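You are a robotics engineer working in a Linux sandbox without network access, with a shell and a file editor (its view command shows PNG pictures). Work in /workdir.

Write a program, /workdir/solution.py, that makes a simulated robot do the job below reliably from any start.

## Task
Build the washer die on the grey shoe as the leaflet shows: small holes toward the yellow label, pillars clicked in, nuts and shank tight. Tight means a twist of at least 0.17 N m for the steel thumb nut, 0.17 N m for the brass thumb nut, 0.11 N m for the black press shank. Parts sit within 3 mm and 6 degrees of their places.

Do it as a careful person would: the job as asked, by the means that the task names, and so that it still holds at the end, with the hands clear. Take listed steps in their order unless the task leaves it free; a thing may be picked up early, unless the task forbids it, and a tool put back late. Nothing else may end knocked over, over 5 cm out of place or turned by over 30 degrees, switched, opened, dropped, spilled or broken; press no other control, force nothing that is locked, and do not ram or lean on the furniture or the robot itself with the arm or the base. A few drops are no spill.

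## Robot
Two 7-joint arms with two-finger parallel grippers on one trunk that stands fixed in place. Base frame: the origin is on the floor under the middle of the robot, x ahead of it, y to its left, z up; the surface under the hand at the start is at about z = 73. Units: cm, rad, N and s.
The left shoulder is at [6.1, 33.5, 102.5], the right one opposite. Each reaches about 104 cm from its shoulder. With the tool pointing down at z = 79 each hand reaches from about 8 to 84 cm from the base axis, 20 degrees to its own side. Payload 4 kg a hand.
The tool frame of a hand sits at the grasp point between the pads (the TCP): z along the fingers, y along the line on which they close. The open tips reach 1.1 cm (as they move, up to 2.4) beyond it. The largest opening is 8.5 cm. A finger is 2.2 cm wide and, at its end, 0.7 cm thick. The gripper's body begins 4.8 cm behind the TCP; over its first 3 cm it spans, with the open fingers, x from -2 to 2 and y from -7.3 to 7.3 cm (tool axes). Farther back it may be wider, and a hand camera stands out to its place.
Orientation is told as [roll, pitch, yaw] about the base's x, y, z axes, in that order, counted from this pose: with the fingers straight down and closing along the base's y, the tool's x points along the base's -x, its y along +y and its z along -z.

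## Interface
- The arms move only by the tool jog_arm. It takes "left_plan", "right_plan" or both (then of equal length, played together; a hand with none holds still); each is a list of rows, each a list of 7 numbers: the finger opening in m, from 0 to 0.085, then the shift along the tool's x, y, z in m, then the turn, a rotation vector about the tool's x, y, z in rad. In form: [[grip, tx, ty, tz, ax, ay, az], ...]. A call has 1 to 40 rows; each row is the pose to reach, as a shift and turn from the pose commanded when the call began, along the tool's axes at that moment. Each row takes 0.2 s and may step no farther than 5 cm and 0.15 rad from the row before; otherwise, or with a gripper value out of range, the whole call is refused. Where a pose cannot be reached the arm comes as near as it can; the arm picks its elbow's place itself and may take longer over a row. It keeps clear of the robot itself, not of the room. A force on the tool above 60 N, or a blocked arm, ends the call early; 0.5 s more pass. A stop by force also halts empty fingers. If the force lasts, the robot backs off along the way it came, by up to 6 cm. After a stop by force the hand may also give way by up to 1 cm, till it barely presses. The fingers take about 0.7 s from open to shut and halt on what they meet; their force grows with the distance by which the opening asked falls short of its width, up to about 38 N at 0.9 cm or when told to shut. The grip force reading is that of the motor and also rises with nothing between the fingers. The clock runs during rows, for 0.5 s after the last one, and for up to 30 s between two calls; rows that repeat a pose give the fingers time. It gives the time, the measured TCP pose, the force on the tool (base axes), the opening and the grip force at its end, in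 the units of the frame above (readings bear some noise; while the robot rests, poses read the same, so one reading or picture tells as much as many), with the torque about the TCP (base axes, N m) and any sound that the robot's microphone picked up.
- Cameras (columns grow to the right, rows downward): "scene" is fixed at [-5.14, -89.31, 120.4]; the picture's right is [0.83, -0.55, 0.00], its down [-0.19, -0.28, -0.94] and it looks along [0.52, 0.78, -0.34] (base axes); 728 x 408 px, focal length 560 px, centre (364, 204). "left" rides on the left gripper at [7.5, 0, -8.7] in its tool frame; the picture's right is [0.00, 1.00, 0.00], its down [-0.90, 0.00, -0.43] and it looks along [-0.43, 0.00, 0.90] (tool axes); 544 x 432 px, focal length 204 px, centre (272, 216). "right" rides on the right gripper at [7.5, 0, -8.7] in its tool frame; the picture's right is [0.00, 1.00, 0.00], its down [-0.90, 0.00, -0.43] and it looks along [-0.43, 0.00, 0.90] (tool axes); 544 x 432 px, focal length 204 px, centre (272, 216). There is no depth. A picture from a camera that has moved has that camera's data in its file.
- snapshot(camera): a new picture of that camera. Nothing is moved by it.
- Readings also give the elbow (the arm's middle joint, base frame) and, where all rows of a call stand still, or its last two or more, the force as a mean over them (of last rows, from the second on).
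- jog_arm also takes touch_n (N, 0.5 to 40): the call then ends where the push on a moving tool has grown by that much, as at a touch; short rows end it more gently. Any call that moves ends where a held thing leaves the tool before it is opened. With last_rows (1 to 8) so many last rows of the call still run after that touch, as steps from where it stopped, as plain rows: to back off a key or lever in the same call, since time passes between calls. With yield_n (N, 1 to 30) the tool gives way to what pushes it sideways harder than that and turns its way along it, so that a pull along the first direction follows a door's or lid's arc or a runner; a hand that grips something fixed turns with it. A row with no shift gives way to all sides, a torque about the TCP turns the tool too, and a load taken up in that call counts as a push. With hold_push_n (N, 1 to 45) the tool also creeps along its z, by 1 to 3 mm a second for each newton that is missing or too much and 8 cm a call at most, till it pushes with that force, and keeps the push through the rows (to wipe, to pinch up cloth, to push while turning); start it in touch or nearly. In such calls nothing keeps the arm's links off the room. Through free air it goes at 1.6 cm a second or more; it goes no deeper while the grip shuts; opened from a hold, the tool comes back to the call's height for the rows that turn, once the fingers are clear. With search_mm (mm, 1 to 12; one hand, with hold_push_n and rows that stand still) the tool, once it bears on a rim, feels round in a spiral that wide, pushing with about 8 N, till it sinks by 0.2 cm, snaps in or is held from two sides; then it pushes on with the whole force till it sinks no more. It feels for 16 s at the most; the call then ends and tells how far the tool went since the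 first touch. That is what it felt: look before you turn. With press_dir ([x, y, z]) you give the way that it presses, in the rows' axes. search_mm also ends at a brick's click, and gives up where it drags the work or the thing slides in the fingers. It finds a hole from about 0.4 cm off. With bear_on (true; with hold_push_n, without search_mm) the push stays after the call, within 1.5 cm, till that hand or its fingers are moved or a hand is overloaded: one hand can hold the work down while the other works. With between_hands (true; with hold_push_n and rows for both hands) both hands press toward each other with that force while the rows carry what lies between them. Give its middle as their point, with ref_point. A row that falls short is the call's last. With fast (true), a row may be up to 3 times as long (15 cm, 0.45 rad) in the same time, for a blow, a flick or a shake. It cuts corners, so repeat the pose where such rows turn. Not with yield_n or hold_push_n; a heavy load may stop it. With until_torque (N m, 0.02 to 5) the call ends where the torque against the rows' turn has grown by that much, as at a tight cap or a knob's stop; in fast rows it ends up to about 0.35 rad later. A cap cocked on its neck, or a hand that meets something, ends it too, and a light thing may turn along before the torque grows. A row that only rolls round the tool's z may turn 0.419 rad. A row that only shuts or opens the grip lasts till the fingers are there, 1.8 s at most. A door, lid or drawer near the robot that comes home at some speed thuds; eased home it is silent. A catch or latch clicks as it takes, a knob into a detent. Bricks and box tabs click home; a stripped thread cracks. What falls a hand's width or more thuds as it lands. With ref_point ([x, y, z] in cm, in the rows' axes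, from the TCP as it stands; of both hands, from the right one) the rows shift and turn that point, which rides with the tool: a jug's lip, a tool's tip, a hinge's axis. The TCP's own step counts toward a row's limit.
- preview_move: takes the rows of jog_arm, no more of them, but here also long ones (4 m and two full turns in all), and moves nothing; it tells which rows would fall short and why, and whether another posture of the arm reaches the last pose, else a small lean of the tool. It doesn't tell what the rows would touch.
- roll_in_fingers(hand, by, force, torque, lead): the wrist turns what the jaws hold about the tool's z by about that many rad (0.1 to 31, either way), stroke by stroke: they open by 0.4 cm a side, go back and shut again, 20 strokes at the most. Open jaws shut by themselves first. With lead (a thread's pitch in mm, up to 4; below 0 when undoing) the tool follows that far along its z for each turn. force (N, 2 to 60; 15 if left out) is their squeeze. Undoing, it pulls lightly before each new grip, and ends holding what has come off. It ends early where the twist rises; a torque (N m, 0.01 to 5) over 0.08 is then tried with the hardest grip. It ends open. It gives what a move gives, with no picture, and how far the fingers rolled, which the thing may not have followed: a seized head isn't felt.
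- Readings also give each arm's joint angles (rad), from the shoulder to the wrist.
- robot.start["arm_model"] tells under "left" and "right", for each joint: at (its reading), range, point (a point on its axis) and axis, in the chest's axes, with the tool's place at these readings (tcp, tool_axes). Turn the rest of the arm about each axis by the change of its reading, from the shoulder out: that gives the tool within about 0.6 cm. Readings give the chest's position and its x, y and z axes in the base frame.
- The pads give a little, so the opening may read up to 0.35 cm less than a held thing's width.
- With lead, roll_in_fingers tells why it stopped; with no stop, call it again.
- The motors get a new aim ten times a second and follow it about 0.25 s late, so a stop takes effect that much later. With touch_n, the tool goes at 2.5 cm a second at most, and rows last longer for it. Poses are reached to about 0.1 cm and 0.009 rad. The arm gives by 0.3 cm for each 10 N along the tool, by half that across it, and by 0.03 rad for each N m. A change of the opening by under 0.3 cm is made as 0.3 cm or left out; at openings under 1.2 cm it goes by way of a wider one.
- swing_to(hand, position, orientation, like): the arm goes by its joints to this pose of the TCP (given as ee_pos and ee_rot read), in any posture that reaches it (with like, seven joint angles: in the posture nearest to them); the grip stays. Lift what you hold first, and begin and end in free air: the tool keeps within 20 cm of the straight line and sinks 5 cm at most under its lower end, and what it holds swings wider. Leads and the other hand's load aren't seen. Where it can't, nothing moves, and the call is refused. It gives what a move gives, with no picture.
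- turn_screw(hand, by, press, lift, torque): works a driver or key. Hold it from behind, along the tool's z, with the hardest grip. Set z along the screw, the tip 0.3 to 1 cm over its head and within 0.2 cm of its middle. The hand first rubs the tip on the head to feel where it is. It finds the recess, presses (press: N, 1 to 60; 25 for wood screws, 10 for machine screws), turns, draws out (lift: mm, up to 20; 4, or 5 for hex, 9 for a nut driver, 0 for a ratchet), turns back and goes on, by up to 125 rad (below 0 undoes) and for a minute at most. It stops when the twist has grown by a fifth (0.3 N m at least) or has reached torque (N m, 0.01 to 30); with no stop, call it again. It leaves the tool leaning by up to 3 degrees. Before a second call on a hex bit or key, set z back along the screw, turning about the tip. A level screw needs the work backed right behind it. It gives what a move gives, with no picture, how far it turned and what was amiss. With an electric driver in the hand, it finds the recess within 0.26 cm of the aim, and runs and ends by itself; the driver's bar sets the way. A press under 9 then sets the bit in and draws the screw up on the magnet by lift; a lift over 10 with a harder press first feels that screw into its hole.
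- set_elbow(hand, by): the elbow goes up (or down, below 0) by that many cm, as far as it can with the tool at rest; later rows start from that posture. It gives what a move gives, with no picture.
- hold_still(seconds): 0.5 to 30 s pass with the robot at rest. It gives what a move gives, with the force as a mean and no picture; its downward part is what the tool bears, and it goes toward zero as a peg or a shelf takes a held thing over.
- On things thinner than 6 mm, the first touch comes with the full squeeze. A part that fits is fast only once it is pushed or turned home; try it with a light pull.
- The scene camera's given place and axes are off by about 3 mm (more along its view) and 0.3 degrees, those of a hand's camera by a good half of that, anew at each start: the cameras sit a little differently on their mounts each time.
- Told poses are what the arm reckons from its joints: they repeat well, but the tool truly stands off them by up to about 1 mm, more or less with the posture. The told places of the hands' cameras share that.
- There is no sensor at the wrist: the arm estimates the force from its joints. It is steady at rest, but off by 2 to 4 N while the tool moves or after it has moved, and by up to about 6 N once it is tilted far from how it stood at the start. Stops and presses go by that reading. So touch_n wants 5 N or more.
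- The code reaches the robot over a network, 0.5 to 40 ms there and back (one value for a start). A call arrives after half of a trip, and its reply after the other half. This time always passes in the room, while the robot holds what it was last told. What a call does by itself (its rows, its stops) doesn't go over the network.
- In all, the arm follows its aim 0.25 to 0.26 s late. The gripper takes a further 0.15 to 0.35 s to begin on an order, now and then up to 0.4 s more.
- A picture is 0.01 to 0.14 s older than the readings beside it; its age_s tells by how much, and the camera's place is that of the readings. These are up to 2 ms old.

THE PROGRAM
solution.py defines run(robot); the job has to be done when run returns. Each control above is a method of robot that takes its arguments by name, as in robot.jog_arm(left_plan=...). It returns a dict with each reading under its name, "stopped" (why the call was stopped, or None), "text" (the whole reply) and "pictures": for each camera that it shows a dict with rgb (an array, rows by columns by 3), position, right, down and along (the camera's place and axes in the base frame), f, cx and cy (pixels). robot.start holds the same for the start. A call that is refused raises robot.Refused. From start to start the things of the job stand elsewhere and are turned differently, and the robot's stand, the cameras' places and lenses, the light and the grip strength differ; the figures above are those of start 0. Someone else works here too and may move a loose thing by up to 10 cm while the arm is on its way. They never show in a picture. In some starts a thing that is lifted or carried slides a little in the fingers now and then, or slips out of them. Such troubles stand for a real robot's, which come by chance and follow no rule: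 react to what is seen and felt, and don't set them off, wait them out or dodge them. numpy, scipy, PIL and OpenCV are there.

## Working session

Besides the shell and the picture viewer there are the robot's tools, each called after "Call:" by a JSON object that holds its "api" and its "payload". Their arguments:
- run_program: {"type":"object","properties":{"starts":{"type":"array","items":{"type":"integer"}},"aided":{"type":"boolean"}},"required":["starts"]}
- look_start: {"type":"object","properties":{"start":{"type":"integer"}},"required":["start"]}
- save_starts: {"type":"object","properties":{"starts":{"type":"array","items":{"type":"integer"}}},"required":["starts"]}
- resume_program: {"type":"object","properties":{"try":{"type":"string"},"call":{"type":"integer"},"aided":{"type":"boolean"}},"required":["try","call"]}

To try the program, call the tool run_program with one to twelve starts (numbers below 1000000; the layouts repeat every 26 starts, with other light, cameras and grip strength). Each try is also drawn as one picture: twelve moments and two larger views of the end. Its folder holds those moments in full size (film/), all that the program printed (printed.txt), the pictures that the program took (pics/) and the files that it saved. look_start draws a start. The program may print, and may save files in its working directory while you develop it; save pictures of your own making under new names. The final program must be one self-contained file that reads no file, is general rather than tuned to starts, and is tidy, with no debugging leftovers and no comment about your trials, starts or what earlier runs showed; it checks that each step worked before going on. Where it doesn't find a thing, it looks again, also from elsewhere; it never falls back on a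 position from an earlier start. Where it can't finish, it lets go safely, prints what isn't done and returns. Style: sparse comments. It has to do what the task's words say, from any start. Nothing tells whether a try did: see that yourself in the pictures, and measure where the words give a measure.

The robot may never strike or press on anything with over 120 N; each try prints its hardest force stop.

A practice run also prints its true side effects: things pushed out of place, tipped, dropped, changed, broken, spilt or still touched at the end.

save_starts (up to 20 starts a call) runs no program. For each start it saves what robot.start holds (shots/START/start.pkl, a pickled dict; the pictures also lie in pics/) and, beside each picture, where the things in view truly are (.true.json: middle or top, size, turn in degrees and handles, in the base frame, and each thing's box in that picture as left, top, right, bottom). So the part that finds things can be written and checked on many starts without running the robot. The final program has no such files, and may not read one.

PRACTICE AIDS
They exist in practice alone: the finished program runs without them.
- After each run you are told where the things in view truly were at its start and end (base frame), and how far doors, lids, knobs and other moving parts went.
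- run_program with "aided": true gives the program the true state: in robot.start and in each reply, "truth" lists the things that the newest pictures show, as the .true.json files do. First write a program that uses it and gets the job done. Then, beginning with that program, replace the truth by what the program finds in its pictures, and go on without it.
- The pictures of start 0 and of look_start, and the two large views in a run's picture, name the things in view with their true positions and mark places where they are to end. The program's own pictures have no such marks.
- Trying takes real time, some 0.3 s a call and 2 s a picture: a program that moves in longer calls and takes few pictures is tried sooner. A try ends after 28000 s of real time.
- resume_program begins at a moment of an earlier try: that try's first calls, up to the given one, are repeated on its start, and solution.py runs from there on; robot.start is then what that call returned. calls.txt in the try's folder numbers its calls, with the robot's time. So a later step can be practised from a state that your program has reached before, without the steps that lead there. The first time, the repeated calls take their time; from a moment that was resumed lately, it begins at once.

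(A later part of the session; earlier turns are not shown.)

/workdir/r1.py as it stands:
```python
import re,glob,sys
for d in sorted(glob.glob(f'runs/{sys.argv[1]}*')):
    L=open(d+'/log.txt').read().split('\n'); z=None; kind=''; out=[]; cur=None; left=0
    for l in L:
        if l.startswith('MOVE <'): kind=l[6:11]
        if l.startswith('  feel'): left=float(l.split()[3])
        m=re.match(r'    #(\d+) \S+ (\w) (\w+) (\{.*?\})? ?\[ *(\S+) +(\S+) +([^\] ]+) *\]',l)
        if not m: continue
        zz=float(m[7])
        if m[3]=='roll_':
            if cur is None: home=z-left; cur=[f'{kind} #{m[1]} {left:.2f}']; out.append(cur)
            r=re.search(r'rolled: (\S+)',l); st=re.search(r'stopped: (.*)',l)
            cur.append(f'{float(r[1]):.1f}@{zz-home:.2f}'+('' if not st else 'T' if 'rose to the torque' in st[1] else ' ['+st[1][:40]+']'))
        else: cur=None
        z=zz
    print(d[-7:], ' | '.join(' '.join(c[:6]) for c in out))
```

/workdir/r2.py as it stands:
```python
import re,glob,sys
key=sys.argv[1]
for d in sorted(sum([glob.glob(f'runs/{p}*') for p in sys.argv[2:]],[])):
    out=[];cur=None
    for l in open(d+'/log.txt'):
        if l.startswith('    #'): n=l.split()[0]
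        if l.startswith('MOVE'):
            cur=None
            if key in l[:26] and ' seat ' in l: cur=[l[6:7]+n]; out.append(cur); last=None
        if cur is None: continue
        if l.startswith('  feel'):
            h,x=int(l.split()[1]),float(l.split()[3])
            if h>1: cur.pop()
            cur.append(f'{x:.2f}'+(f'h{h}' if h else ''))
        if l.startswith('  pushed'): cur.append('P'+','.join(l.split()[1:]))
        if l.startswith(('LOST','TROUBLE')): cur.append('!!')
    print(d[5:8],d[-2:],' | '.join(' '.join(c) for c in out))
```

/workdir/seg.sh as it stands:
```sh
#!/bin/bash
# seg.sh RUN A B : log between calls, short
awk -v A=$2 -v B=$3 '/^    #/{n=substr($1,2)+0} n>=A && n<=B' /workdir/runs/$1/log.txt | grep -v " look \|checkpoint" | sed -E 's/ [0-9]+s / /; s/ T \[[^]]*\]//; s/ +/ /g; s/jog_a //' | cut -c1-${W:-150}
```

Call:
{"api": "run_program", "payload": {"starts": [27,42,43,47,49,65,67,71,72,74,77,60]}}

```text
start 27: the program ran to its end; ended at 2447 s after 907 calls; force stops 0; side effects: none; picture: runs/025_start27/film.png
truly, at the start (base frame, cm): steel die plate middle [69.6, 17.2, 73.6], turned -9.0 degrees; small die ring middle [48.8, 13.0, 73.6], turned 20.0 degrees; large die ring middle [56.8, -24.5, 74.5], turned -91.0 degrees; blue stripper plate middle [44.3, 39.9, 73.5], turned -70.0 degrees; long punch plate middle [70.6, 38.4, 75.1], turned -92.0 degrees; green spacer plate middle [35.9, 12.1, 73.4], turned 11.0 degrees; red top plate middle [58.7, 36.8, 73.6], turned -70.0 degrees; small round punch middle [77.7, -31.8, 75.4], turned 118.0 degrees; large round punch middle [46.5, -11.1, 75.4], turned 72.0 degrees; yellow die spring middle [60.8, -36.8, 74.3], turned -177.0 degrees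; brass guide bush middle [67.0, 3.6, 75.0], turned -7.0 degrees; yellow die spring middle [55.6, -7.1, 75.9], turned 23.0 degrees; brass guide bush middle [51.9, -19.3, 75.9], turned -43.0 degrees; steel thumb nut middle [71.4, -1.6, 73.7], turned -146.0 degrees; brass thumb nut middle [41.7, -30.6, 73.7], turned -68.0 degrees; guide pillar middle [70.0, -10.0, 78.9], turned -90.0 degrees
truly, at the end (base frame, cm): steel die plate middle [57.2, 9.1, 75.8], turned -90.0 degrees; blue stripper plate middle [57.2, 9.1, 76.9], turned -90.0 degrees; long punch plate middle [57.2, 9.0, 81.9], turned -91.0 degrees; green spacer plate middle [57.2, 9.0, 81.4], turned -91.0 degrees; red top plate middle [57.2, 9.0, 82.4], turned 89.0 degrees; small round punch middle [55.8, 9.0, 79.3], turned 55.0 degrees; yellow die spring middle [57.1, 17.0, 77.2], turned 60.0 degrees; brass guide bush middle [57.2, 1.0, 81.2], turned -159.0 degrees; yellow die spring middle [57.2, 1.1, 77.2], turned -126.0 degrees; brass guide bush middle [57.2, 17.0, 81.2], turned 123.0 degrees; steel thumb nut middle [57.2, 5.0, 78.1], turned -93.0 degrees; brass thumb nut middle [57.2, 13.0, 83.7], turned -36.0 degrees; guide pillar middle [57.2, 17.0, 78.6], turned -151.0 degrees; steel thumb nut middle [57.2, 13.0, 78.1], turned 86.0 degrees; brass thumb nut middle [57.2, 5.0, 83.7], turned 18.0 degrees; guide pillar middle [57.2, 1.0, 78.6], turned -45.0 degrees
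The die is built.

start 42: the program ran to its end; ended at 2839 s after 963 calls; force stops 0; side effects: none; picture: runs/025_start42/film.png
truly, at the start (base frame, cm): steel die plate middle [52.8, 28.7, 73.6], turned -78.0 degrees; small die ring middle [85.0, -13.5, 73.6], turned 114.0 degrees; large die ring middle [53.7, -34.8, 74.1], turned 16.0 degrees; blue stripper plate middle [54.9, 53.3, 73.5], turned -174.0 degrees; long punch plate middle [37.5, 18.2, 75.1], turned 61.0 degrees; green spacer plate middle [69.6, 16.1, 73.4], turned 88.0 degrees; red top plate middle [66.4, 37.4, 73.6], turned -110.0 degrees; small round punch middle [73.9, -18.2, 75.4], turned -111.0 degrees; large round punch middle [50.7, -8.2, 76.3], turned 149.0 degrees; yellow die spring middle [69.6, 20.9, 75.8], turned -64.0 degrees; brass guide bush middle [64.4, -41.4, 75.0], turned -88.0 degrees; yellow die spring middle [41.4, -21.1, 75.0], turned -88.0 degrees; brass guide bush middle [61.4, -18.0, 75.9], turned 119.0 degrees; steel thumb nut middle [61.6, 20.8, 73.7], turned -58.0 degrees; brass thumb nut middle [73.1, -0.9, 73.7], turned -123.0 degrees; guide pillar middle [70.0, -10.0, 78.9], turned -90.0 degrees
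truly, at the end (base frame, cm): steel die plate middle [57.2, 9.0, 75.8], turned -90.0 degrees; blue stripper plate middle [57.2, 9.0, 76.9], turned -90.0 degrees; long punch plate middle [57.2, 9.0, 81.9], turned -90.0 degrees; green spacer plate middle [57.2, 9.0, 81.4], turned -90.0 degrees; red top plate middle [57.1, 9.0, 82.4], turned -90.0 degrees; small round punch middle [55.8, 9.0, 79.3], turned 170.0 degrees; large round punch middle [58.1, 9.0, 79.3], turned -178.0 degrees; yellow die spring middle [57.2, 17.0, 77.2], turned -114.0 degrees; brass guide bush middle [57.2, 1.0, 81.2], turned -163.0 degrees; yellow die spring middle [57.2, 1.0, 77.2], turned 17.0 degrees; brass guide bush middle [57.2, 17.0, 81.2], turned -41.0 degrees; brass thumb nut middle [57.2, 13.0, 83.7], turned -8.0 degrees; guide pillar middle [57.2, 17.0, 78.6], turned -150.0 degrees; steel thumb nut middle [57.2, 5.0, 78.1], turned 34.0 degrees; brass thumb nut middle [57.2, 5.0, 83.7], turned 20.0 degrees; guide pillar middle [57.2, 1.0, 78.6], turned 150.0 degrees
The die is built.

start 43: the program ran to its end; ended at 2975 s after 1079 calls; force stops 0; side effects: wd shank on the floor; picture: runs/025_start43/film.png
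truly, at the start (base frame, cm): steel die plate middle [44.3, -6.3, 73.6], turned 110.0 degrees; small die ring middle [65.0, -9.3, 73.6], turned 85.0 degrees; large die ring middle [65.7, -21.9, 74.5], turned -12.0 degrees; blue stripper plate middle [44.6, 12.4, 73.5], turned 15.0 degrees; long punch plate middle [68.5, 27.7, 75.1], turned -101.0 degrees; green spacer plate middle [53.5, 30.2, 73.4], turned 81.0 degrees; red top plate middle [45.2, 40.9, 73.6], turned 176.0 degrees; small round punch middle [41.7, -27.5, 75.4], turned -129.0 degrees; large round punch middle [52.0, -10.8, 75.4], turned 78.0 degrees; yellow die spring middle [61.3, 18.9, 75.0], turned -9.0 degrees; brass guide bush middle [76.8, -8.5, 75.0], turned 151.0 degrees; yellow die spring middle [65.2, -42.3, 75.0], turned 65.0 degrees; brass guide bush middle [80.7, -35.6, 75.0], turned 152.0 degrees; steel thumb nut middle [68.2, 6.9, 73.7], turned 69.0 degrees; brass thumb nut middle [87.3, -41.2, 73.7], turned 158.0 degrees; guide pillar middle [70.0, -15.0, 78.9], turned -90.0 degrees
truly, at the end (base frame, cm): steel die plate middle [57.2, 4.0, 75.8], turned -90.0 degrees; blue stripper plate middle [57.2, 4.0, 76.9], turned -90.0 degrees; long punch plate middle [57.2, 4.0, 81.9], turned -90.0 degrees; green spacer plate middle [57.2, 3.9, 81.4], turned -91.0 degrees; red top plate middle [57.2, 4.0, 82.4], turned -90.0 degrees; small round punch middle [55.8, 4.0, 79.3], turned 9.0 degrees; yellow die spring middle [57.3, 12.0, 77.2], turned 157.0 degrees; brass guide bush middle [57.2, -4.0, 81.2], turned -90.0 degrees; yellow die spring middle [57.2, -4.0, 77.2], turned 80.0 degrees; steel thumb nut middle [57.2, 0.0, 78.1], turned -22.0 degrees; brass thumb nut middle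 [57.2, 8.0, 83.7], turned -144.0 degrees; brass thumb nut middle [57.2, 0.0, 83.7], turned 94.0 degrees; guide pillar middle [57.2, -4.0, 78.6], turned -15.0 degrees; orange washer pack middle [47.0, -73.5, 74.8], turned 0.0 degrees; medium anchor nut middle [57.5, 72.4, 74.5], turned -90.0 degrees; green anchor pack middle [41.0, -81.5, 74.8], turned 3.0 degrees
Stopped: the press shank was not found
Not done: press shank

start 47: the program ran to its end; ended at 2365 s after 880 calls; force stops 0; side effects: none; picture: runs/025_start47/film.png
truly, at the start (base frame, cm): steel die plate middle [42.8, 17.9, 73.6], turned -166.0 degrees; small die ring middle [46.3, -27.4, 73.6], turned -85.0 degrees; large die ring middle [55.7, -8.9, 74.5], turned 116.0 degrees; blue stripper plate middle [67.3, 51.7, 73.5], turned 31.0 degrees; long punch plate middle [74.4, 33.9, 75.1], turned -94.0 degrees; green spacer plate middle [76.6, 10.9, 73.4], turned -86.0 degrees; red top plate middle [60.1, 30.2, 73.6], turned -126.0 degrees; small round punch middle [48.7, -35.2, 75.4], turned 117.0 degrees; large round punch middle [77.9, 6.9, 76.2], turned -85.0 degrees; yellow die spring middle [52.6, 6.5, 75.0], turned 36.0 degrees; brass guide bush middle [67.3, -40.1, 75.0], turned 149.0 degrees; yellow die spring middle [41.3, -14.1, 75.0], turned -87.0 degrees; brass guide bush middle [41.4, 7.0, 75.0], turned -58.0 degrees; steel thumb nut middle [59.0, -22.6, 74.6], turned -59.0 degrees; brass thumb nut middle [70.7, -8.7, 74.6], turned 109.0 degrees; guide pillar middle [75.0, -10.0, 78.9], turned -90.0 degrees
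truly, at the end (base frame, cm): steel die plate middle [62.2, 9.1, 75.8], turned -90.0 degrees; blue stripper plate middle [62.2, 9.0, 76.9], turned -90.0 degrees; long punch plate middle [62.2, 9.0, 81.9], turned -90.0 degrees; green spacer plate middle [62.2, 8.9, 81.4], turned -90.0 degrees; red top plate middle [62.2, 9.0, 82.4], turned 90.0 degrees; yellow die spring middle [62.2, 17.0, 77.2], turned 6.0 degrees; brass guide bush middle [62.2, 17.1, 81.2], turned 74.0 degrees; yellow die spring middle [62.2, 1.0, 77.2], turned 15.0 degrees; brass guide bush middle [62.2, 1.0, 81.2], turned 120.0 degrees; brass thumb nut middle [62.2, 13.0, 83.7], turned 35.0 degrees; guide pillar middle [62.2, 17.0, 78.6], turned -75.0 degrees; brass thumb nut middle [62.2, 5.0, 83.7], turned -129.0 degrees; guide pillar middle [62.2, 1.0, 78.6], turned 150.0 degrees; black press shank middle [62.2, 9.0, 84.6], turned 152.0 degrees; orange washer pack middle [52.0, -68.5, 74.8], turned 0.0 degrees; green anchor pack middle [46.0, -76.5, 74.8], turned 3.0 degrees
The die is built.

start 49: the program ran to its end; ended at 2501 s after 930 calls; force stops 0; side effects: none; picture: runs/025_start49/film.png
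truly, at the start (base frame, cm): steel die plate middle [57.8, 39.8, 73.6], turned -68.0 degrees; small die ring middle [50.4, -0.6, 73.6], turned -41.0 degrees; large die ring middle [60.3, 1.9, 74.1], turned -159.0 degrees; blue stripper plate middle [43.6, 42.1, 73.5], turned -15.0 degrees; long punch plate middle [74.9, 41.0, 75.1], turned -97.0 degrees; green spacer plate middle [48.5, 7.7, 73.4], turned 84.0 degrees; red top plate middle [66.6, 40.2, 73.6], turned -90.0 degrees; small round punch middle [72.2, 6.4, 75.4], turned -118.0 degrees; large round punch middle [67.8, -15.6, 76.3], turned -179.0 degrees; yellow die spring middle [45.2, -26.1, 75.0], turned -96.0 degrees; brass guide bush middle [74.6, 17.8, 75.0], turned -78.0 degrees; yellow die spring middle [62.2, -32.4, 75.0], turned 48.0 degrees; brass guide bush middle [44.2, -15.9, 75.0], turned 77.0 degrees; steel thumb nut middle [73.0, 2.1, 73.7], turned -95.0 degrees; brass thumb nut middle [82.0, -16.6, 73.7], turned -20.0 degrees; guide pillar middle [75.0, -5.0, 78.9], turned -90.0 degrees
truly, at the end (base frame, cm): steel die plate middle [62.2, 14.0, 75.8], turned -90.0 degrees; blue stripper plate middle [62.2, 14.0, 76.9], turned -90.0 degrees; long punch plate middle [62.1, 14.0, 81.9], turned -90.0 degrees; green spacer plate middle [62.1, 14.1, 81.4], turned -90.0 degrees; red top plate middle [62.1, 14.1, 82.4], turned 90.0 degrees; brass guide bush middle [62.2, 22.0, 81.2], turned 18.0 degrees; brass guide bush middle [62.2, 6.1, 81.2], turned -14.0 degrees; brass thumb nut middle [62.1, 18.0, 83.7], turned -64.0 degrees; guide pillar middle [62.2, 22.0, 78.6], turned -150.0 degrees; brass thumb nut middle [62.1, 10.0, 83.7], turned -61.0 degrees; guide pillar middle [62.2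, 6.0, 78.6], turned -30.0 degrees; black press shank middle [62.1, 14.1, 84.6], turned -10.0 degrees; orange washer pack middle [52.0, -63.5, 74.8], turned 0.0 degrees; green anchor pack middle [46.0, -71.5, 74.8], turned 3.0 degrees; yellow nut pack middle [58.5, -71.5, 74.8], turned -3.0 degrees
The die is built.

start 65: the program ran to its end; ended at 2303 s after 835 calls; force stops 0; side effects: none; picture: runs/025_start65/film.png
truly, at the start (base frame, cm): steel die plate middle [46.6, 17.1, 73.6], turned 103.0 degrees; small die ring middle [44.4, 6.4, 73.6], turned 135.0 degrees; large die ring middle [47.3, -6.5, 73.6], turned 177.0 degrees; blue stripper plate middle [46.7, 37.8, 73.5], turned 121.0 degrees; long punch plate middle [77.4, 40.2, 75.1], turned 0.0 degrees; green spacer plate middle [69.3, 9.7, 73.4], turned 98.0 degrees; red top plate middle [59.3, 39.2, 73.6], turned -105.0 degrees; small round punch middle [45.7, -21.1, 75.4], turned -19.0 degrees; large round punch middle [85.2, -13.7, 75.4], turned 40.0 degrees; yellow die spring middle [71.2, 14.2, 75.8], turned -98.0 degrees; brass guide bush middle [63.2, 8.6, 75.0], turned 15.0 degrees; yellow die spring middle [57.7, -5.0, 75.0], turned -27.0 degrees; brass guide bush middle [40.4, 1.8, 75.0], turned 177.0 degrees; steel thumb nut middle [44.0, -13.7, 73.7], turned 158.0 degrees; brass thumb nut middle [58.8, -17.4, 74.6], turned -15.0 degrees; guide pillar middle [71.3, -12.1, 78.9], turned -91.0 degrees
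truly, at the end (base frame, cm): steel die plate middle [57.2, 9.0, 75.8], turned -90.0 degrees; blue stripper plate middle [57.2, 9.0, 76.9], turned -90.0 degrees; long punch plate middle [57.2, 9.0, 81.9], turned -90.0 degrees; green spacer plate middle [57.2, 9.0, 81.4], turned -90.0 degrees; red top plate middle [57.2, 9.0, 82.4], turned 90.0 degrees; brass guide bush middle [57.2, 17.0, 81.2], turned -149.0 degrees; yellow die spring middle [57.2, 1.0, 77.2], turned -177.0 degrees; brass guide bush middle [57.2, 1.0, 81.2], turned -18.0 degrees; brass thumb nut middle [57.2, 5.0, 83.7], turned -57.0 degrees; guide pillar middle [57.2, 17.0, 78.6], turned -151.0 degrees; steel thumb nut middle [57.2, 5.0, 78.1], turned -163.0 degrees; brass thumb nut middle [57.2, 13.0, 83.7], turned -166.0 degrees; guide pillar middle [57.2, 1.0, 78.6], turned 164.0 degrees; black press shank middle [57.2, 9.0, 84.6], turned 79.0 degrees; orange washer pack middle [47.0, -68.5, 74.8], turned 0.0 degrees; green anchor pack middle [41.0, -76.5, 74.8], turned 3.0 degrees
The die is built.

start 67: the program ran to its end; ended at 2240 s after 805 calls; force stops 0; side effects: none; picture: runs/025_start67/film.png
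truly, at the start (base frame, cm): steel die plate middle [38.1, 12.9, 73.6], turned 172.0 degrees; small die ring middle [46.1, 3.8, 73.6], turned -117.0 degrees; large die ring middle [60.7, -33.4, 73.6], turned -86.0 degrees; blue stripper plate middle [43.4, 23.2, 73.5], turned 3.0 degrees; long punch plate middle [71.8, 38.5, 75.1], turned -89.0 degrees; green spacer plate middle [67.7, 16.8, 73.4], turned 74.0 degrees; red top plate middle [44.9, 36.8, 73.6], turned -170.0 degrees; small round punch middle [83.1, -5.6, 75.4], turned -136.0 degrees; large round punch middle [52.8, -17.7, 76.3], turned -118.0 degrees; yellow die spring middle [37.8, 0.5, 75.0], turned 62.0 degrees; brass guide bush middle [71.0, 4.7, 75.0], turned -145.0 degrees; yellow die spring middle [65.6, -22.9, 75.9], turned 112.0 degrees; brass guide bush middle [32.2, -19.5, 75.0], turned -3.0 degrees; steel thumb nut middle [46.5, -13.1, 73.7], turned 118.0 degrees; brass thumb nut middle [67.8, 18.4, 74.5], turned 51.0 degrees; guide pillar middle [70.0, -5.0, 78.9], turned -90.0 degrees
truly, at the end (base frame, cm): steel die plate middle [57.2, 14.1, 75.8], turned -90.0 degrees; blue stripper plate middle [57.2, 14.0, 76.9], turned -90.0 degrees; long punch plate middle [57.2, 14.1, 81.9], turned -90.0 degrees; green spacer plate middle [57.3, 14.1, 81.4], turned -90.0 degrees; red top plate middle [57.2, 14.1, 82.4], turned -90.0 degrees; brass guide bush middle [57.2, 22.0, 81.2], turned 124.0 degrees; yellow die spring middle [57.2, 22.0, 77.2], turned -86.0 degrees; brass guide bush middle [57.2, 6.0, 81.2], turned 134.0 degrees; brass thumb nut middle [57.2, 10.1, 83.7], turned 143.0 degrees; guide pillar middle [57.2, 22.0, 78.6], turned 120.0 degrees; brass thumb nut middle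 [57.2, 18.1, 83.7], turned -72.0 degrees; guide pillar middle [57.2, 6.0, 78.6], turned 0.0 degrees; black press shank middle [57.2, 14.1, 84.6], turned 5.0 degrees; orange washer pack middle [47.0, -63.5, 74.8], turned 0.0 degrees; green anchor pack middle [41.0, -71.5, 74.8], turned 3.0 degrees; yellow nut pack middle [53.5, -71.5, 74.8], turned -3.0 degrees
The die is built.

start 71: the program ran to its end; ended at 2536 s after 978 calls; force stops 0; side effects: none; picture: runs/025_start71/film.png
truly, at the start (base frame, cm): steel die plate middle [48.5, 40.0, 73.6], turned 150.0 degrees; small die ring middle [77.1, 10.3, 73.6], turned 67.0 degrees; large die ring middle [68.8, -9.1, 74.5], turned 176.0 degrees; blue stripper plate middle [48.9, 51.3, 73.5], turned -166.0 degrees; long punch plate middle [76.9, 42.0, 75.1], turned -94.0 degrees; green spacer plate middle [53.2, 19.6, 73.4], turned -176.0 degrees; red top plate middle [67.3, 44.7, 73.6], turned 90.0 degrees; small round punch middle [45.7, -0.2, 75.4], turned 93.0 degrees; large round punch middle [46.2, 7.7, 75.4], turned -80.0 degrees; yellow die spring middle [85.7, -8.9, 75.0], turned 90.0 degrees; brass guide bush middle [53.9, 2.1, 75.0], turned -100.0 degrees; yellow die spring middle [67.6, -2.6, 75.2], turned 179.0 degrees; brass guide bush middle [61.8, -27.8, 75.9], turned 9.0 degrees; steel thumb nut middle [88.4, -26.6, 73.7], turned 147.0 degrees; brass thumb nut middle [67.1, -36.7, 73.7], turned 88.0 degrees; guide pillar middle [80.0, -5.0, 78.9], turned -90.0 degrees
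truly, at the end (base frame, cm): steel die plate middle [67.2, 14.0, 75.8], turned -90.0 degrees; blue stripper plate middle [67.2, 14.0, 76.9], turned -90.0 degrees; long punch plate middle [67.3, 13.9, 81.9], turned -90.0 degrees; green spacer plate middle [67.2, 14.0, 81.4], turned -91.0 degrees; red top plate middle [67.3, 13.9, 82.4], turned -90.0 degrees; yellow die spring middle [67.2, 6.0, 77.2], turned 164.0 degrees; brass guide bush middle [67.2, 22.0, 81.2], turned -135.0 degrees; brass guide bush middle [67.2, 6.0, 81.2], turned -97.0 degrees; brass thumb nut middle [67.3, 17.9, 83.7], turned 124.0 degrees; guide pillar middle [67.2, 6.0, 78.6], turned 180.0 degrees; brass thumb nut middle [67.3, 9.9, 83.7], turned 162.0 degrees; guide pillar middle [67.2, 22.0, 78.6], turned -45.0 degrees; black press shank middle [67.3, 13.9, 84.6], turned -144.0 degrees; green anchor pack middle [51.0, -71.5, 74.8], turned 3.0 degrees
The die is built.

start 72: the program ran to its end; ended at 2590 s after 1012 calls; force stops 0; side effects: none; picture: runs/025_start72/film.png
truly, at the start (base frame, cm): steel die plate middle [44.1, 19.0, 73.6], turned 108.0 degrees; small die ring middle [65.0, -14.0, 73.8], turned 180.0 degrees; large die ring middle [44.0, -6.7, 73.6], turned 119.0 degrees; blue stripper plate middle [53.9, 33.4, 73.5], turned 89.0 degrees; long punch plate middle [76.1, 28.4, 75.1], turned -93.0 degrees; green spacer plate middle [73.8, 0.6, 73.4], turned -51.0 degrees; red top plate middle [65.3, 27.2, 73.6], turned -72.0 degrees; small round punch middle [43.4, -14.1, 75.4], turned 3.0 degrees; large round punch middle [67.0, -39.6, 76.3], turned -121.0 degrees; yellow die spring middle [50.6, -1.4, 75.0], turned 152.0 degrees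; brass guide bush middle [70.6, -26.8, 75.9], turned 180.0 degrees; yellow die spring middle [52.7, 11.1, 75.0], turned -151.0 degrees; brass guide bush middle [55.7, -11.0, 75.0], turned 60.0 degrees; steel thumb nut middle [69.8, 11.7, 73.7], turned 139.0 degrees; brass thumb nut middle [42.7, -27.5, 73.7], turned 56.0 degrees; guide pillar middle [74.5, -17.9, 78.9], turned -89.0 degrees
truly, at the end (base frame, cm): steel die plate middle [62.2, 4.0, 75.8], turned -90.0 degrees; blue stripper plate middle [62.2, 4.0, 76.9], turned -90.0 degrees; long punch plate middle [62.2, 3.9, 81.9], turned -91.0 degrees; green spacer plate middle [62.2, 4.0, 81.4], turned -91.0 degrees; red top plate middle [62.2, 3.9, 82.4], turned -91.0 degrees; small round punch middle [60.8, 4.0, 79.3], turned -31.0 degrees; yellow die spring middle [62.3, 12.0, 77.2], turned 51.0 degrees; brass guide bush middle [62.2, -4.0, 81.2], turned -46.0 degrees; yellow die spring middle [62.2, -4.1, 77.2], turned -31.0 degrees; brass guide bush middle [62.2, 12.0, 81.2], turned 15.0 degrees; brass thumb nut middle [62.2, -0.1, 83.7], turned 90.0 degrees; guide pillar middle [62.2, -4.0, 78.6], turned -29.0 degrees; brass thumb nut middle [62.3, 7.9, 83.7], turned 149.0 degrees; guide pillar middle [62.2, 12.0, 78.6], turned -133.0 degrees; black press shank middle [62.2, 3.9, 84.6], turned 101.0 degrees; orange washer pack middle [52.0, -73.5, 74.8], turned 0.0 degrees
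The die is built.

start 74: the program ran to its end; ended at 2434 s after 890 calls; force stops 0; side effects: none; picture: runs/025_start74/film.png
truly, at the start (base frame, cm): steel die plate middle [34.0, 18.8, 73.6], turned -65.0 degrees; small die ring middle [54.9, -43.9, 73.6], turned 3.0 degrees; large die ring middle [44.2, -40.4, 73.6], turned 150.0 degrees; blue stripper plate middle [59.5, 55.5, 73.5], turned -20.0 degrees; long punch plate middle [38.7, 37.6, 75.1], turned 130.0 degrees; green spacer plate middle [45.2, 16.9, 73.4], turned -103.0 degrees; red top plate middle [63.5, 33.5, 73.6], turned -73.0 degrees; small round punch middle [76.9, -18.4, 75.4], turned -101.0 degrees; large round punch middle [84.8, -28.2, 75.4], turned 58.0 degrees; yellow die spring middle [76.1, -35.1, 75.0], turned 46.0 degrees; brass guide bush middle [62.2, -41.3, 75.0], turned 140.0 degrees; yellow die spring middle [65.0, -25.9, 75.9], turned -49.0 degrees; brass guide bush middle [48.6, -3.7, 74.3], turned 39.0 degrees; steel thumb nut middle [46.5, 19.2, 74.5], turned 49.0 degrees; brass thumb nut middle [46.1, -20.9, 73.7], turned 17.0 degrees; guide pillar middle [70.0, -10.0, 78.9], turned -90.0 degrees
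truly, at the end (base frame, cm): steel die plate middle [57.2, 9.0, 75.8], turned -90.0 degrees; blue stripper plate middle [57.2, 9.1, 76.9], turned -90.0 degrees; long punch plate middle [57.2, 9.0, 81.9], turned -91.0 degrees; green spacer plate middle [57.2, 8.9, 81.4], turned -91.0 degrees; red top plate middle [57.2, 9.0, 82.4], turned 90.0 degrees; small round punch middle [55.8, 9.0, 79.3], turned -170.0 degrees; yellow die spring middle [57.2, 17.0, 77.2], turned 76.0 degrees; brass guide bush middle [57.2, 1.0, 81.2], turned 134.0 degrees; yellow die spring middle [57.2, 1.1, 77.2], turned -18.0 degrees; brass guide bush middle [57.2, 17.0, 81.2], turned 90.0 degrees; steel thumb nut middle [57.2, 5.0, 78.1], turned 31.0 degrees; brass thumb nut middle [57.1, 5.0, 83.7], turned 129.0 degrees; guide pillar middle [57.2, 17.0, 78.6], turned -150.0 degrees; steel thumb nut middle [57.2, 13.0, 78.1], turned -39.0 degrees; brass thumb nut middle [57.2, 13.0, 83.7], turned -11.0 degrees; guide pillar middle [57.2, 1.0, 78.6], turned -150.0 degrees
The die is built.

start 77: the program ran to its end; ended at 2845 s after 1081 calls; force stops 0; side effects: none; picture: runs/025_start77/film.png
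truly, at the start (base frame, cm): steel die plate middle [52.6, 19.5, 73.6], turned -158.0 degrees; small die ring middle [72.2, -29.3, 74.5], turned 85.0 degrees; large die ring middle [48.7, -45.9, 73.6], turned 60.0 degrees; blue stripper plate middle [47.7, 35.3, 73.5], turned 43.0 degrees; long punch plate middle [76.1, 21.2, 75.1], turned -90.0 degrees; green spacer plate middle [47.8, -12.7, 73.4], turned 46.0 degrees; red top plate middle [67.0, 32.8, 73.6], turned 81.0 degrees; small round punch middle [48.2, 4.0, 75.4], turned -148.0 degrees; large round punch middle [59.0, -34.0, 76.3], turned -47.0 degrees; yellow die spring middle [74.4, -11.8, 74.3], turned 177.0 degrees; brass guide bush middle [57.3, -17.5, 75.9], turned -109.0 degrees; yellow die spring middle [57.7, -28.4, 75.9], turned -101.0 degrees; brass guide bush middle [41.3, -29.1, 75.0], turned -170.0 degrees; steel thumb nut middle [46.3, -22.8, 73.7], turned 26.0 degrees; brass thumb nut middle [70.2, -42.2, 74.2], turned -86.0 degrees; guide pillar middle [76.0, -17.5, 78.9], turned -91.0 degrees
truly, at the end (base frame, cm): steel die plate middle [62.2, -1.0, 75.8], turned -90.0 degrees; blue stripper plate middle [62.2, -0.9, 76.9], turned -90.0 degrees; long punch plate middle [62.2, -0.9, 81.9], turned -90.0 degrees; green spacer plate middle [62.2, -0.9, 81.4], turned -90.0 degrees; red top plate middle [62.2, -0.9, 82.4], turned -90.0 degrees; small round punch middle [60.8, -0.9, 79.3], turned -7.0 degrees; large round punch middle [63.1, -0.9, 79.3], turned 176.0 degrees; yellow die spring middle [62.2, 7.0, 77.2], turned -22.0 degrees; brass guide bush middle [62.2, -9.0, 81.2], turned 115.0 degrees; yellow die spring middle [62.2, -9.0, 77.2], turned -41.0 degrees; brass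 guide bush middle [62.2, 7.1, 81.2], turned 114.0 degrees; steel thumb nut middle [62.2, -5.0, 78.1], turned -58.0 degrees; brass thumb nut middle [62.2, -4.9, 83.7], turned 35.0 degrees; guide pillar middle [62.2, 7.0, 78.6], turned 14.0 degrees; steel thumb nut middle [62.2, 3.0, 78.1], turned 165.0 degrees; brass thumb nut middle [62.2, 3.1, 83.7], turned 104.0 degrees
The die is built.

start 60: the program ran to its end; ended at 2697 s after 1036 calls; force stops 0; side effects: none; picture: runs/025_start60/film.png
truly, at the start (base frame, cm): steel die plate middle [46.0, -2.3, 73.6], turned -173.0 degrees; small die ring middle [83.8, -42.8, 73.6], turned -132.0 degrees; large die ring middle [95.5, -34.1, 73.6], turned -118.0 degrees; blue stripper plate middle [52.8, 26.9, 73.5], turned 149.0 degrees; long punch plate middle [76.4, 24.7, 75.1], turned -90.0 degrees; green spacer plate middle [49.2, 14.8, 73.4], turned 94.0 degrees; red top plate middle [68.1, 25.8, 73.6], turned -88.0 degrees; small round punch middle [56.0, 2.6, 75.4], turned 12.0 degrees; large round punch middle [88.0, -32.2, 75.4], turned 9.0 degrees; yellow die spring middle [72.1, -5.5, 75.0], turned -27.0 degrees; brass guide bush middle [68.3, -48.4, 75.0], turned -2.0 degrees; yellow die spring middle [73.5, -12.6, 75.0], turned -140.0 degrees; brass guide bush middle [74.4, -46.1, 75.0], turned 179.0 degrees; steel thumb nut middle [61.5, -30.5, 74.6], turned 125.0 degrees; brass thumb nut middle [61.8, -53.1, 73.7], turned 26.0 degrees; guide pillar middle [75.0, -20.0, 78.9], turned -90.0 degrees
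truly, at the end (base frame, cm): steel die plate middle [62.2, -1.0, 75.8], turned -90.0 degrees; blue stripper plate middle [62.2, -0.9, 76.9], turned -90.0 degrees; long punch plate middle [62.2, -1.0, 81.9], turned -90.0 degrees; green spacer plate middle [62.2, -1.0, 81.4], turned -90.0 degrees; red top plate middle [62.2, -1.0, 82.4], turned -90.0 degrees; large round punch middle [63.1, -1.0, 79.3], turned 121.0 degrees; brass guide bush middle [62.2, -9.0, 81.2], turned -65.0 degrees; yellow die spring middle [62.2, -8.9, 77.2], turned -43.0 degrees; brass guide bush middle [62.2, 7.0, 81.2], turned -16.0 degrees; brass thumb nut middle [62.2, -5.0, 83.7], turned 11.0 degrees; guide pillar middle [62.2, 7.0, 78.6], turned -60.0 degrees; brass thumb nut middle [62.2, 3.0, 83.7], turned -100.0 degrees; guide pillar middle [62.2, -9.0, 78.6], turned 3.0 degrees; medium anchor nut middle [62.5, 67.4, 74.5], turned -90.0 degrees; orange washer pack middle [52.0, -78.5, 74.8], turned 0.0 degrees
The die is built.
```

```bash
cd /workdir; for s in 27 42 43 47 49 65 67 71 72 74 77 60; do echo "== $s"; awk '/^    #/{n=$1} /^(LOST|TROUBLE|refused|look failed|MOVE slide)/{print n, $0}' runs/025_start$s/log.txt | cut -c1-110; done; python3 r2.py "small punch [" 025 | cut -c1-160
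```

```text
== 27
#227 LOST the stripper plate slipped out
#328 TROUBLE the steel thumb nut did not go in
#719 LOST the spacer plate slipped out
#828 LOST the brass thumb nut slipped out
== 42
== 43
#806 LOST the press shank did not come tight
== 47
== 49
#155 LOST the large die ring could not be reached
#234 TROUBLE the large die ring did not go in
#872 LOST the press shank slipped out
== 65
#222 TROUBLE the small die ring did not go in
== 67
== 71
#201 TROUBLE the large die ring did not go in
#407 refused it found no way there; nothing moved
#409 refused it found no way there; nothing moved
== 72
#247 TROUBLE the small die ring did not go in
#370 LOST the steel thumb nut slipped out
#577 LOST the guide bush slipped out
#875 LOST the brass thumb nut slipped out
#892 LOST the brass thumb nut slipped out
== 74
#195 LOST the small die ring was not between the fingers
== 77
#234 TROUBLE the small die ring did not go in
#289 TROUBLE the small die ring did not go in
#355 TROUBLE the small die ring did not go in
== 60
#289 LOST the steel thumb nut slipped out
#349 LOST the steel thumb nut slipped out
#481 LOST the die spring slipped out
#992 TROUBLE the press shank did not go in
025 27 s#671 3.99 3.71 3.43 0.21 P-0.01,-0.01
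025 42 s#743 4.04 3.73 3.40 0.23 P-0.02,-0.0
025 43 s#571 4.01 3.69 0.15 P-0.01,-0.01
025 47 s#635 3.95 3.62 0.25 P-0.02,-0.0
025 49 s#683 4.03 3.73 3.36 0.27 P0.05,0.05
025 60 s#770 4.06 3.76 3.48 0.20 P-0.02,0.01
025 65 s#635 3.95 3.57 0.27 P0.03,0.03
025 67 s#543 4.00 3.66 0.30 P0.02,0.02
025 71 s#734 4.02 3.68 0.30 P0.01,-0.0
025 72 s#724 4.00 3.70 3.40 0.17 P-0.01,-0.03
025 74 s#674 4.03 3.70 3.33 0.31 P-0.02,-0.02
025 77 s#820 3.94 3.58 0.10 P-0.12,-0.13
```

```bash
cd /workdir && n=$(awk '/^    #/{n=substr($1,2)} /^MOVE <press shank/{print n; exit}' runs/025_start43/log.txt); W=190 ./seg.sh 025_start43 $n $((n+45))
```

```text
 sits brass thumb nut [-0.08 -0.02 0.01] tilt 1.65 agr 0.85
MOVE <press shank [ 78.24 -22.48 74.2 ] tilt 90 yaw 40.8 s 0.71> right <press shank [40.74 -1.81 74.2 ] tilt 90 yaw -123.4 s 0.00> cost 5.72 slant -1.57 across -0.5 low 1.92 play 1.8
 #748 r [57.12 7.96 88.69] F [-0.4 1.1 -0.4] w 6.43 t 2051 
 #749 r swing [ 78.27 -21.77 88.43] F [-1.1 1.9 0.6] w 6.43 t 2053 
 #750 r [ 78.31 -21.73 82.69] F [-0.6 0.7 0.6] w 6.43 t 2054 
 seen <press shank [ 78.19 -22.5 74.2 ] tilt 90 yaw 41.0 s 0.81> moved [-0.05 -0.02 0. ]
 #752 r [ 78.18 -21.75 78.87] F [-1.1 0.7 1.8] w 4.24 t 2056 
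 #753 r {'touch_n': 6} [ 78.19 -21.79 76.14] F [-0.4 2.1 1.5] w 4.24 t 2058 
 #754 r [ 78.2 -21.78 76.18] F [0. 2.1 1.5] w 2.48 t 2059 
 gripped 2.48 off [-0.02 -0.01 0.03]
 #756 r [ 78.23 -21.74 78.74] F [-1.6 0.9 -3.5] w 2.48 t 2061 
 #757 r [ 78.24 -21.72 82.17] F [-0.9 -0.5 -1.6] w 2.48 t 2062 
 #758 r swing [ 51.92 -14.54 84.3 ] F [ 0.3 -0.3 -1.5] w 2.48 t 2065 
 #759 r swing [40.49 -1.39 82.17] F [ 1.5 0.8 -1.1] w 2.48 t 2067 
 #760 r [40.45 -1.41 79.97] F [-0.2 1.8 -2.4] w 2.48 t 2067 
 #761 r {'touch_n': 6} [40.48 -1.39 76.73] F [-0.3 0.8 0. ] w 2.48 t 2070 
 #762 r {'touch_n': 5} [40.52 -1.41 76.31] F [-0.8 0.8 0. ] w 2.48 t 2072 stopped in row 9 (right hand): touch
 #763 r {'touch_n': 5} [40.52 -1.41 76.31] F [-0.9 0.5 0.1] w 2.48 t 2073 stopped in row 4 (right hand): touch
 set press shank [ 0.02 -0.02 0.06]
 #764 r [40.52 -1.41 76.31] F [-0.9 0.7 -0.2] w 3.28 t 2075 
 #765 r [40.46 -1.41 79.73] F [ 0. 0.8 -1. ] w 3.28 t 2076 
MOVE <press shank [40.76 -1.83 74.2 ] tilt 90 yaw -123.4 s 1.00> right <press shank [42. -2. 75.53] tilt 0 yaw 135.0 s 0.00> cost 2.65 slant 0.68 across 0 low 3.0 play 1.8
 #766 r [40.45 -1.4 79.71] F [-0.1 1. -0.9] w 6.4 t 2078 
 #767 r swing [39.92 -0.33 80.86] F [-0.5 1.1 -1.2] w 6.4 t 2083 
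 #768 r swing [39.24 0.82 82.02] F [-2.1 -0.4 0.5] w 6.4 t 2089 
 seen <press shank [41.12 -1.64 74.2 ] tilt 90 yaw -59.0 s 0.72> moved [ 0.36 0.19 -0. ]
 #770 r [39.59 0.94 78.48] F [-1.2 0.2 1. ] w 4.19 t 2090 
 #771 r {'touch_n': 6} [39.61 0.96 75.48] F [-1.7 0.3 2. ] w 4.19 t 2092 
 #772 r [39.6 0.96 75.49] F [-2.1 0.2 2.6] w 2.43 t 2094 
 gripped 2.43 off [-0.01 0.01 0.01]
 #774 r [39.59 0.97 78. ] F [-0.3 0.3 -1. ] w 2.43 t 2096 
 #775 r [39.59 0.91 80.66] F [-0.3 0.4 -2.3] w 2.43 t 2096 
 #776 r swing [40.44 0.06 80.94] F [-0.1 0.3 -1.9] w 2.43 t 2098 
 #777 r swing [41.27 -0.93 81.36] F [-0.3 2.3 -2.5] w 2.43 t 2100 
 #778 r swing [42.05 -1.9 81.69] F [ 0.1 1.1 -2.6] w 2.43 t 2102 
 #779 r swing [42.85 -2.94 82.06] F [ 1.3 1.3 -2.8] w 2.43 t 2104 
 #780 r [42.92 -2.91 81.42] F [ 0.8 1.8 -1.5] w 2.43 t 2104 
 #781 r {'touch_n': 6} [42.86 -2.88 79.05] F [ 1.7 0.2 -1.5] w 2.43 t 2106 
 #782 r {'touch_n': 5} [42.93 -2.89 78.64] F [0.8 1.1 0.6] w 2.43 t 2108 stopped in row 8 (right hand): touch
 #783 r {'touch_n': 5} [42.93 -2.89 78.64] F [0.4 1.2 0.4] w 2.43 t 2110 stopped in row 5 (right hand): touch
 set press shank [0.01 0.03 0.1 ]
 #784 r [42.93 -2.89 78.63] F [0.6 1. 0. ] w 3.28 t 2111 
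 #785 r [42.91 -2.95 82.55] F [ 0.5 0.4 -1.9] w 3.28 t 2112 
MOVE <press shank [42.01 -1.97 75.53] tilt 0 yaw 135.0 s 1.00> right seat cost 0.02 slant 0 across 0 low 3.0 play 1.8
 #786 r [42.93 -2.96 82.56] F [ 0.5 0.5 -2. ] w 6.4 t 2114 
 #787 r swing [42.46 -2.4 83.68] F [ 0.2 0.7 -0.5] w 6.4 t 2119 
 #788 r swing [42.06 -1.98 84.88] F [-0.6 1. -0.9] w 6.4 t 2125 
 seen <press shank [42.07 -2.03 75.53] tilt 0 yaw 135.0 s 0.78> moved [ 0.06 -0.06 0. ]
 #790 r [42.07 -1.98 81.09] F [0.6 0.2 0.6] w 4.19 t 2126 
 #791 r {'touch_n': 6} [42.02 -2.07 78.31] F [0.5 1.5 0.6] w 4.19 t 2128 
 #792 r [42.03 -2.07 78.33] F [0.5 1.4 0.7] w 2.48 t 2130 
 gripped 2.48 off [ 0.05 -0.03 0.05]
```

```bash
cd /workdir && W=330 ./seg.sh 025_start43 793 812; ls runs/025_start43/film; python3 r2.py "press shank [" 02 | cut -c1-120; python3 r1.py 025 | cut -c1-250
```

```text
 #794 r [42.11 -2.06 80.86] F [-0.2 1.4 -2.8] w 2.48 t 2131 
 #795 r [42.07 -2.05 92.71] F [-0.6 0.7 -2.6] w 2.48 t 2132 
 #796 r swing [50.28 1.66 93.07] F [ 0.1 1.7 -2.5] w 2.48 t 2137 
 #797 r swing [57.23 4. 92.67] F [-0.6 1.1 -2.4] w 2.48 t 2141 
 #798 r [57.22 4.02 90.87] F [-1. 0.8 -1.7] w 2.48 t 2142 
 held: moved 0.06 [ 0.04 0.04 -0. ] spin [-0. -0. 0.] score 0.57
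 base: moved [-0.06 0. 0. ] yaw 0.16 agr 0.77
 #800 r [57.19 3.98 90.81] F [ 0. 0.6 -2.1] w 2.48 t 2143 
 #801 r {'touch_n': 6} [57.16 4. 88.54] F [-0.6 0.2 -1.2] w 2.48 t 2145 
 #802 r [57.16 4. 88.25] F [-0.2 1.4 -0.1] w 2.48 t 2146 
 feel 0 left 0.84 xy [ 0.01 -0. ] yaw -0.16
 #803 r [57.13 4. 87.87] F [-0.2 1.9 -2.5] w 2.48 t 2147 
 feel 0 left 0.46 xy [-0.02 -0. ] yaw -0.16
 #804 r roll_ {'by': 30, 'lead': 1.5, 'torque': 0.1562} [57.2 4.09 88.18] F [-0.2 1.1 -0.4] w 0.0 t 2170 heard: thud, thud | fingers rolled: 2.793 | strokes: 2 | stopped: the grip shut on nothing
 #805 r [57.2 4.09 88.18] F [-0.3 1.1 -0.4] w 3.28 t 2172 
 #806 r [57.2 4.15 91.53] F [-0.5 0.3 -1.8] w 3.28 t 2173 
LOST the press shank did not come tight
 #807 r [57.12 4.09 91.46] F [-1. 1.3 -0.9] w 8.51 t 2175 
 #808 r swing [57.98 5.48 90.64] F [ 0.1 0.5 -0.3] w 8.51 t 2176 
 #810 r swing [55.96 5.17 90.69] F [-0.1 1.8 -1. ] w 8.51 t 2180 
 #812 r swing [58.78 3.57 90.71] F [-0.8 2.2 -0.4] w 8.51 t 2188 
00_0s.png
01_48s.png
02_118s.png
03_194s.png
04_350s.png
05_574s.png
06_1023s.png
07_1267s.png
08_1565s.png
09_2045s.png
10_2538s.png
11_2975s.png
020 25 p#770 0.92 0.55
020 26 p#822 0.88 0.88 0.55h7
020 28 p#770 0.94 0.66 0.47
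020 33 p#969 0.79 0.46
020 34 p#816 0.79 0.43
020 39 p#1315 0.72 0.45
020 41 p#921 0.77 0.44
020 44 
020 45 p#1046 0.89 0.58 0.46
020 46 p#820 0.86 0.56 0.43
020 48 p#859 0.85 0.59 0.42
020 50 p#981 0.89 0.58 0.47
021 44 
022 44 
024 27 
024 29 p#826 0.76 0.46
024 30 p#871 0.79 0.43
024 31 p#890 0.72 0.42
024 32 p#749 0.80 0.43
024 35 p#789 0.87 0.47
024 36 p#924 0.77 0.44
024 37 p#751 0.91 0.60 0.40
024 38 p#978 !! | p#1023 0.75 0.46
024 40 p#849 0.82 0.45
024 70 p#750 0.91 0.91 0.60h1 0.41
024 76 p#848 0.77 0.45
025 27 p#880 0.76 0.46
025 42 p#935 0.83 0.44
025 43 p#785 0.84 0.46 !!
025 47 p#850 0.88 0.59 0.44
025 49 p#903 0.85 0.47
025 60 p#944 1.03 0.69 0.69 0.74h28 !! | p#1010 0.81 0.46
025 65 p#808 0.78 0.44
025 67 p#776 0.86 0.45
025 71 p#946 0.79 0.45
025 72 p#984 0.91 0.49
025 74 p#862 0.91 0.59 0.43
025 77 p#1053 0.84 0.43
start27 steel #356 0.77 16.6@0.43 | steel #358 0.77 15.7@0.49 | steel #360 0.77 5.2@0.68T | steel #402 0.77 16.6@0.35 | steel #404 0.77 15.7@0.49 | steel #406 0.77 5.2@0.56T | brass #810 0.77 16.6@0.48 | brass #812 0.77 15.7@0.63 | brass #814 0.77 5.
start42 steel #330 0.74 15.2@0.47 | steel #332 0.74 15.5@0.47 | steel #334 0.74 6.5@0.57T | steel #354 0.75 15.4@0.54 | steel #356 0.75 15.7@0.48 | steel #358 0.75 6.5@0.66T | brass #864 0.76 13.4@0.45 | brass #866 0.76 15.9@0.44 | brass #868 0.76 8.
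start43 steel #268 0.84 13.8@0.59 | steel #270 0.84 15.7@0.61 | steel #272 0.84 8.8@0.77T | steel #295 0.75 15.4@0.51 | steel #297 0.75 15.7@0.49 | steel #299 0.75 6.5@0.58T | brass #696 0.73 15.7@0.38 | brass #698 0.73 15.5@0.43 | brass #700 0.73 6.
start47 steel #272 0.79 14.5@0.53 | steel #274 0.79 15.9@0.47 | steel #276 0.79 7.5@0.63T | steel #345 0.77 16.1@0.48 | steel #347 0.77 15.5@0.45 | steel #349 0.77 6.3@0.68T | brass #774 0.75 15.9@0.49 | brass #776 0.75 15.7@0.45 | brass #778 0.75 5.
start49 steel #348 0.77 15.2@0.53 | steel #350 0.77 15.7@0.55 | steel #352 0.77 6.5@0.73T | steel #392 0.78 15.2@0.53 | steel #394 0.78 15.5@0.59 | steel #396 0.78 7.0@0.66T | brass #803 0.75 15.2@0.50 | brass #805 0.75 15.5@0.58 | brass #807 0.75 7.
start60 steel #311 0.78 15.7@0.52 | steel #313 0.78 15.7@0.59 | steel #315 0.78 6.3@0.72T | steel #395 0.78 16.1@0.44 | steel #397 0.78 15.7@0.55 | steel #399 0.78 5.7@0.72T | brass #889 0.77 13.8@0.85 | brass #891 0.77 15.7@0.40 | brass #893 0.77 8.
start65 steel #333 0.74 15.9@0.48 | steel #335 0.74 15.7@0.45 | steel #337 0.74 5.6@0.51T | steel #359 0.73 15.9@0.52 | steel #361 0.73 15.7@0.52 | steel #363 0.73 5.6@0.66T | brass #751 0.72 14.3@0.43 | brass #753 0.72 15.9@0.49 | brass #755 0.72 7.
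start67 steel #269 0.72 15.7@0.42 | steel #271 0.72 15.5@0.55 | steel #273 0.72 6.5@0.67T | steel #294 0.75 15.5@0.44 | steel #296 0.75 15.7@0.56 | steel #298 0.75 7.5@0.76T | brass #685 0.76 15.5@0.53 | brass #687 0.76 15.7@0.48 | brass #689 0.76 6.
start71 steel #339 0.76 16.9@0.43 | steel #341 0.76 15.5@0.50 | steel #343 0.76 5.2@0.57T | steel #389 0.76 16.8@0.51 | steel #391 0.76 15.7@0.44 | steel #393 0.76 5.3@0.70T | brass #872 0.72 16.8@0.41 | brass #874 0.72 15.7@0.49 | brass #876 0.72 5.
start72 steel #349 0.78 16.2@0.51 | steel #351 0.78 15.7@0.47 | steel #353 0.78 5.6@0.67T | steel #417 0.79 13.1@0.53 | steel #419 0.79 15.7@0.65 | steel #421 0.79 8.8@0.73T | brass #856 0.71 18.0@0.40 | brass #858 0.71 15.9@0.46 | brass #860 0.71 3.
start74 steel #283 0.77 15.9@0.53 | steel #285 0.77 15.7@0.45 | steel #287 0.77 6.3@0.66T | steel #331 0.73 15.9@0.41 | steel #333 0.73 15.7@0.48 | steel #335 0.73 5.6@0.62T | brass #802 0.73 15.5@0.51 | brass #804 0.73 15.7@0.59 | brass #806 0.73 6.
start77 steel #482 0.78 14.3@0.54 | steel #484 0.78 15.7@0.64 | steel #486 0.78 7.9@0.80T | steel #509 0.74 13.4@0.50 | steel #511 0.74 15.7@0.59 | steel #513 0.74 8.3@0.67T | brass #957 0.71 13.3@0.47 | brass #959 0.71 15.7@0.51 | brass #961 0.71 8.
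```

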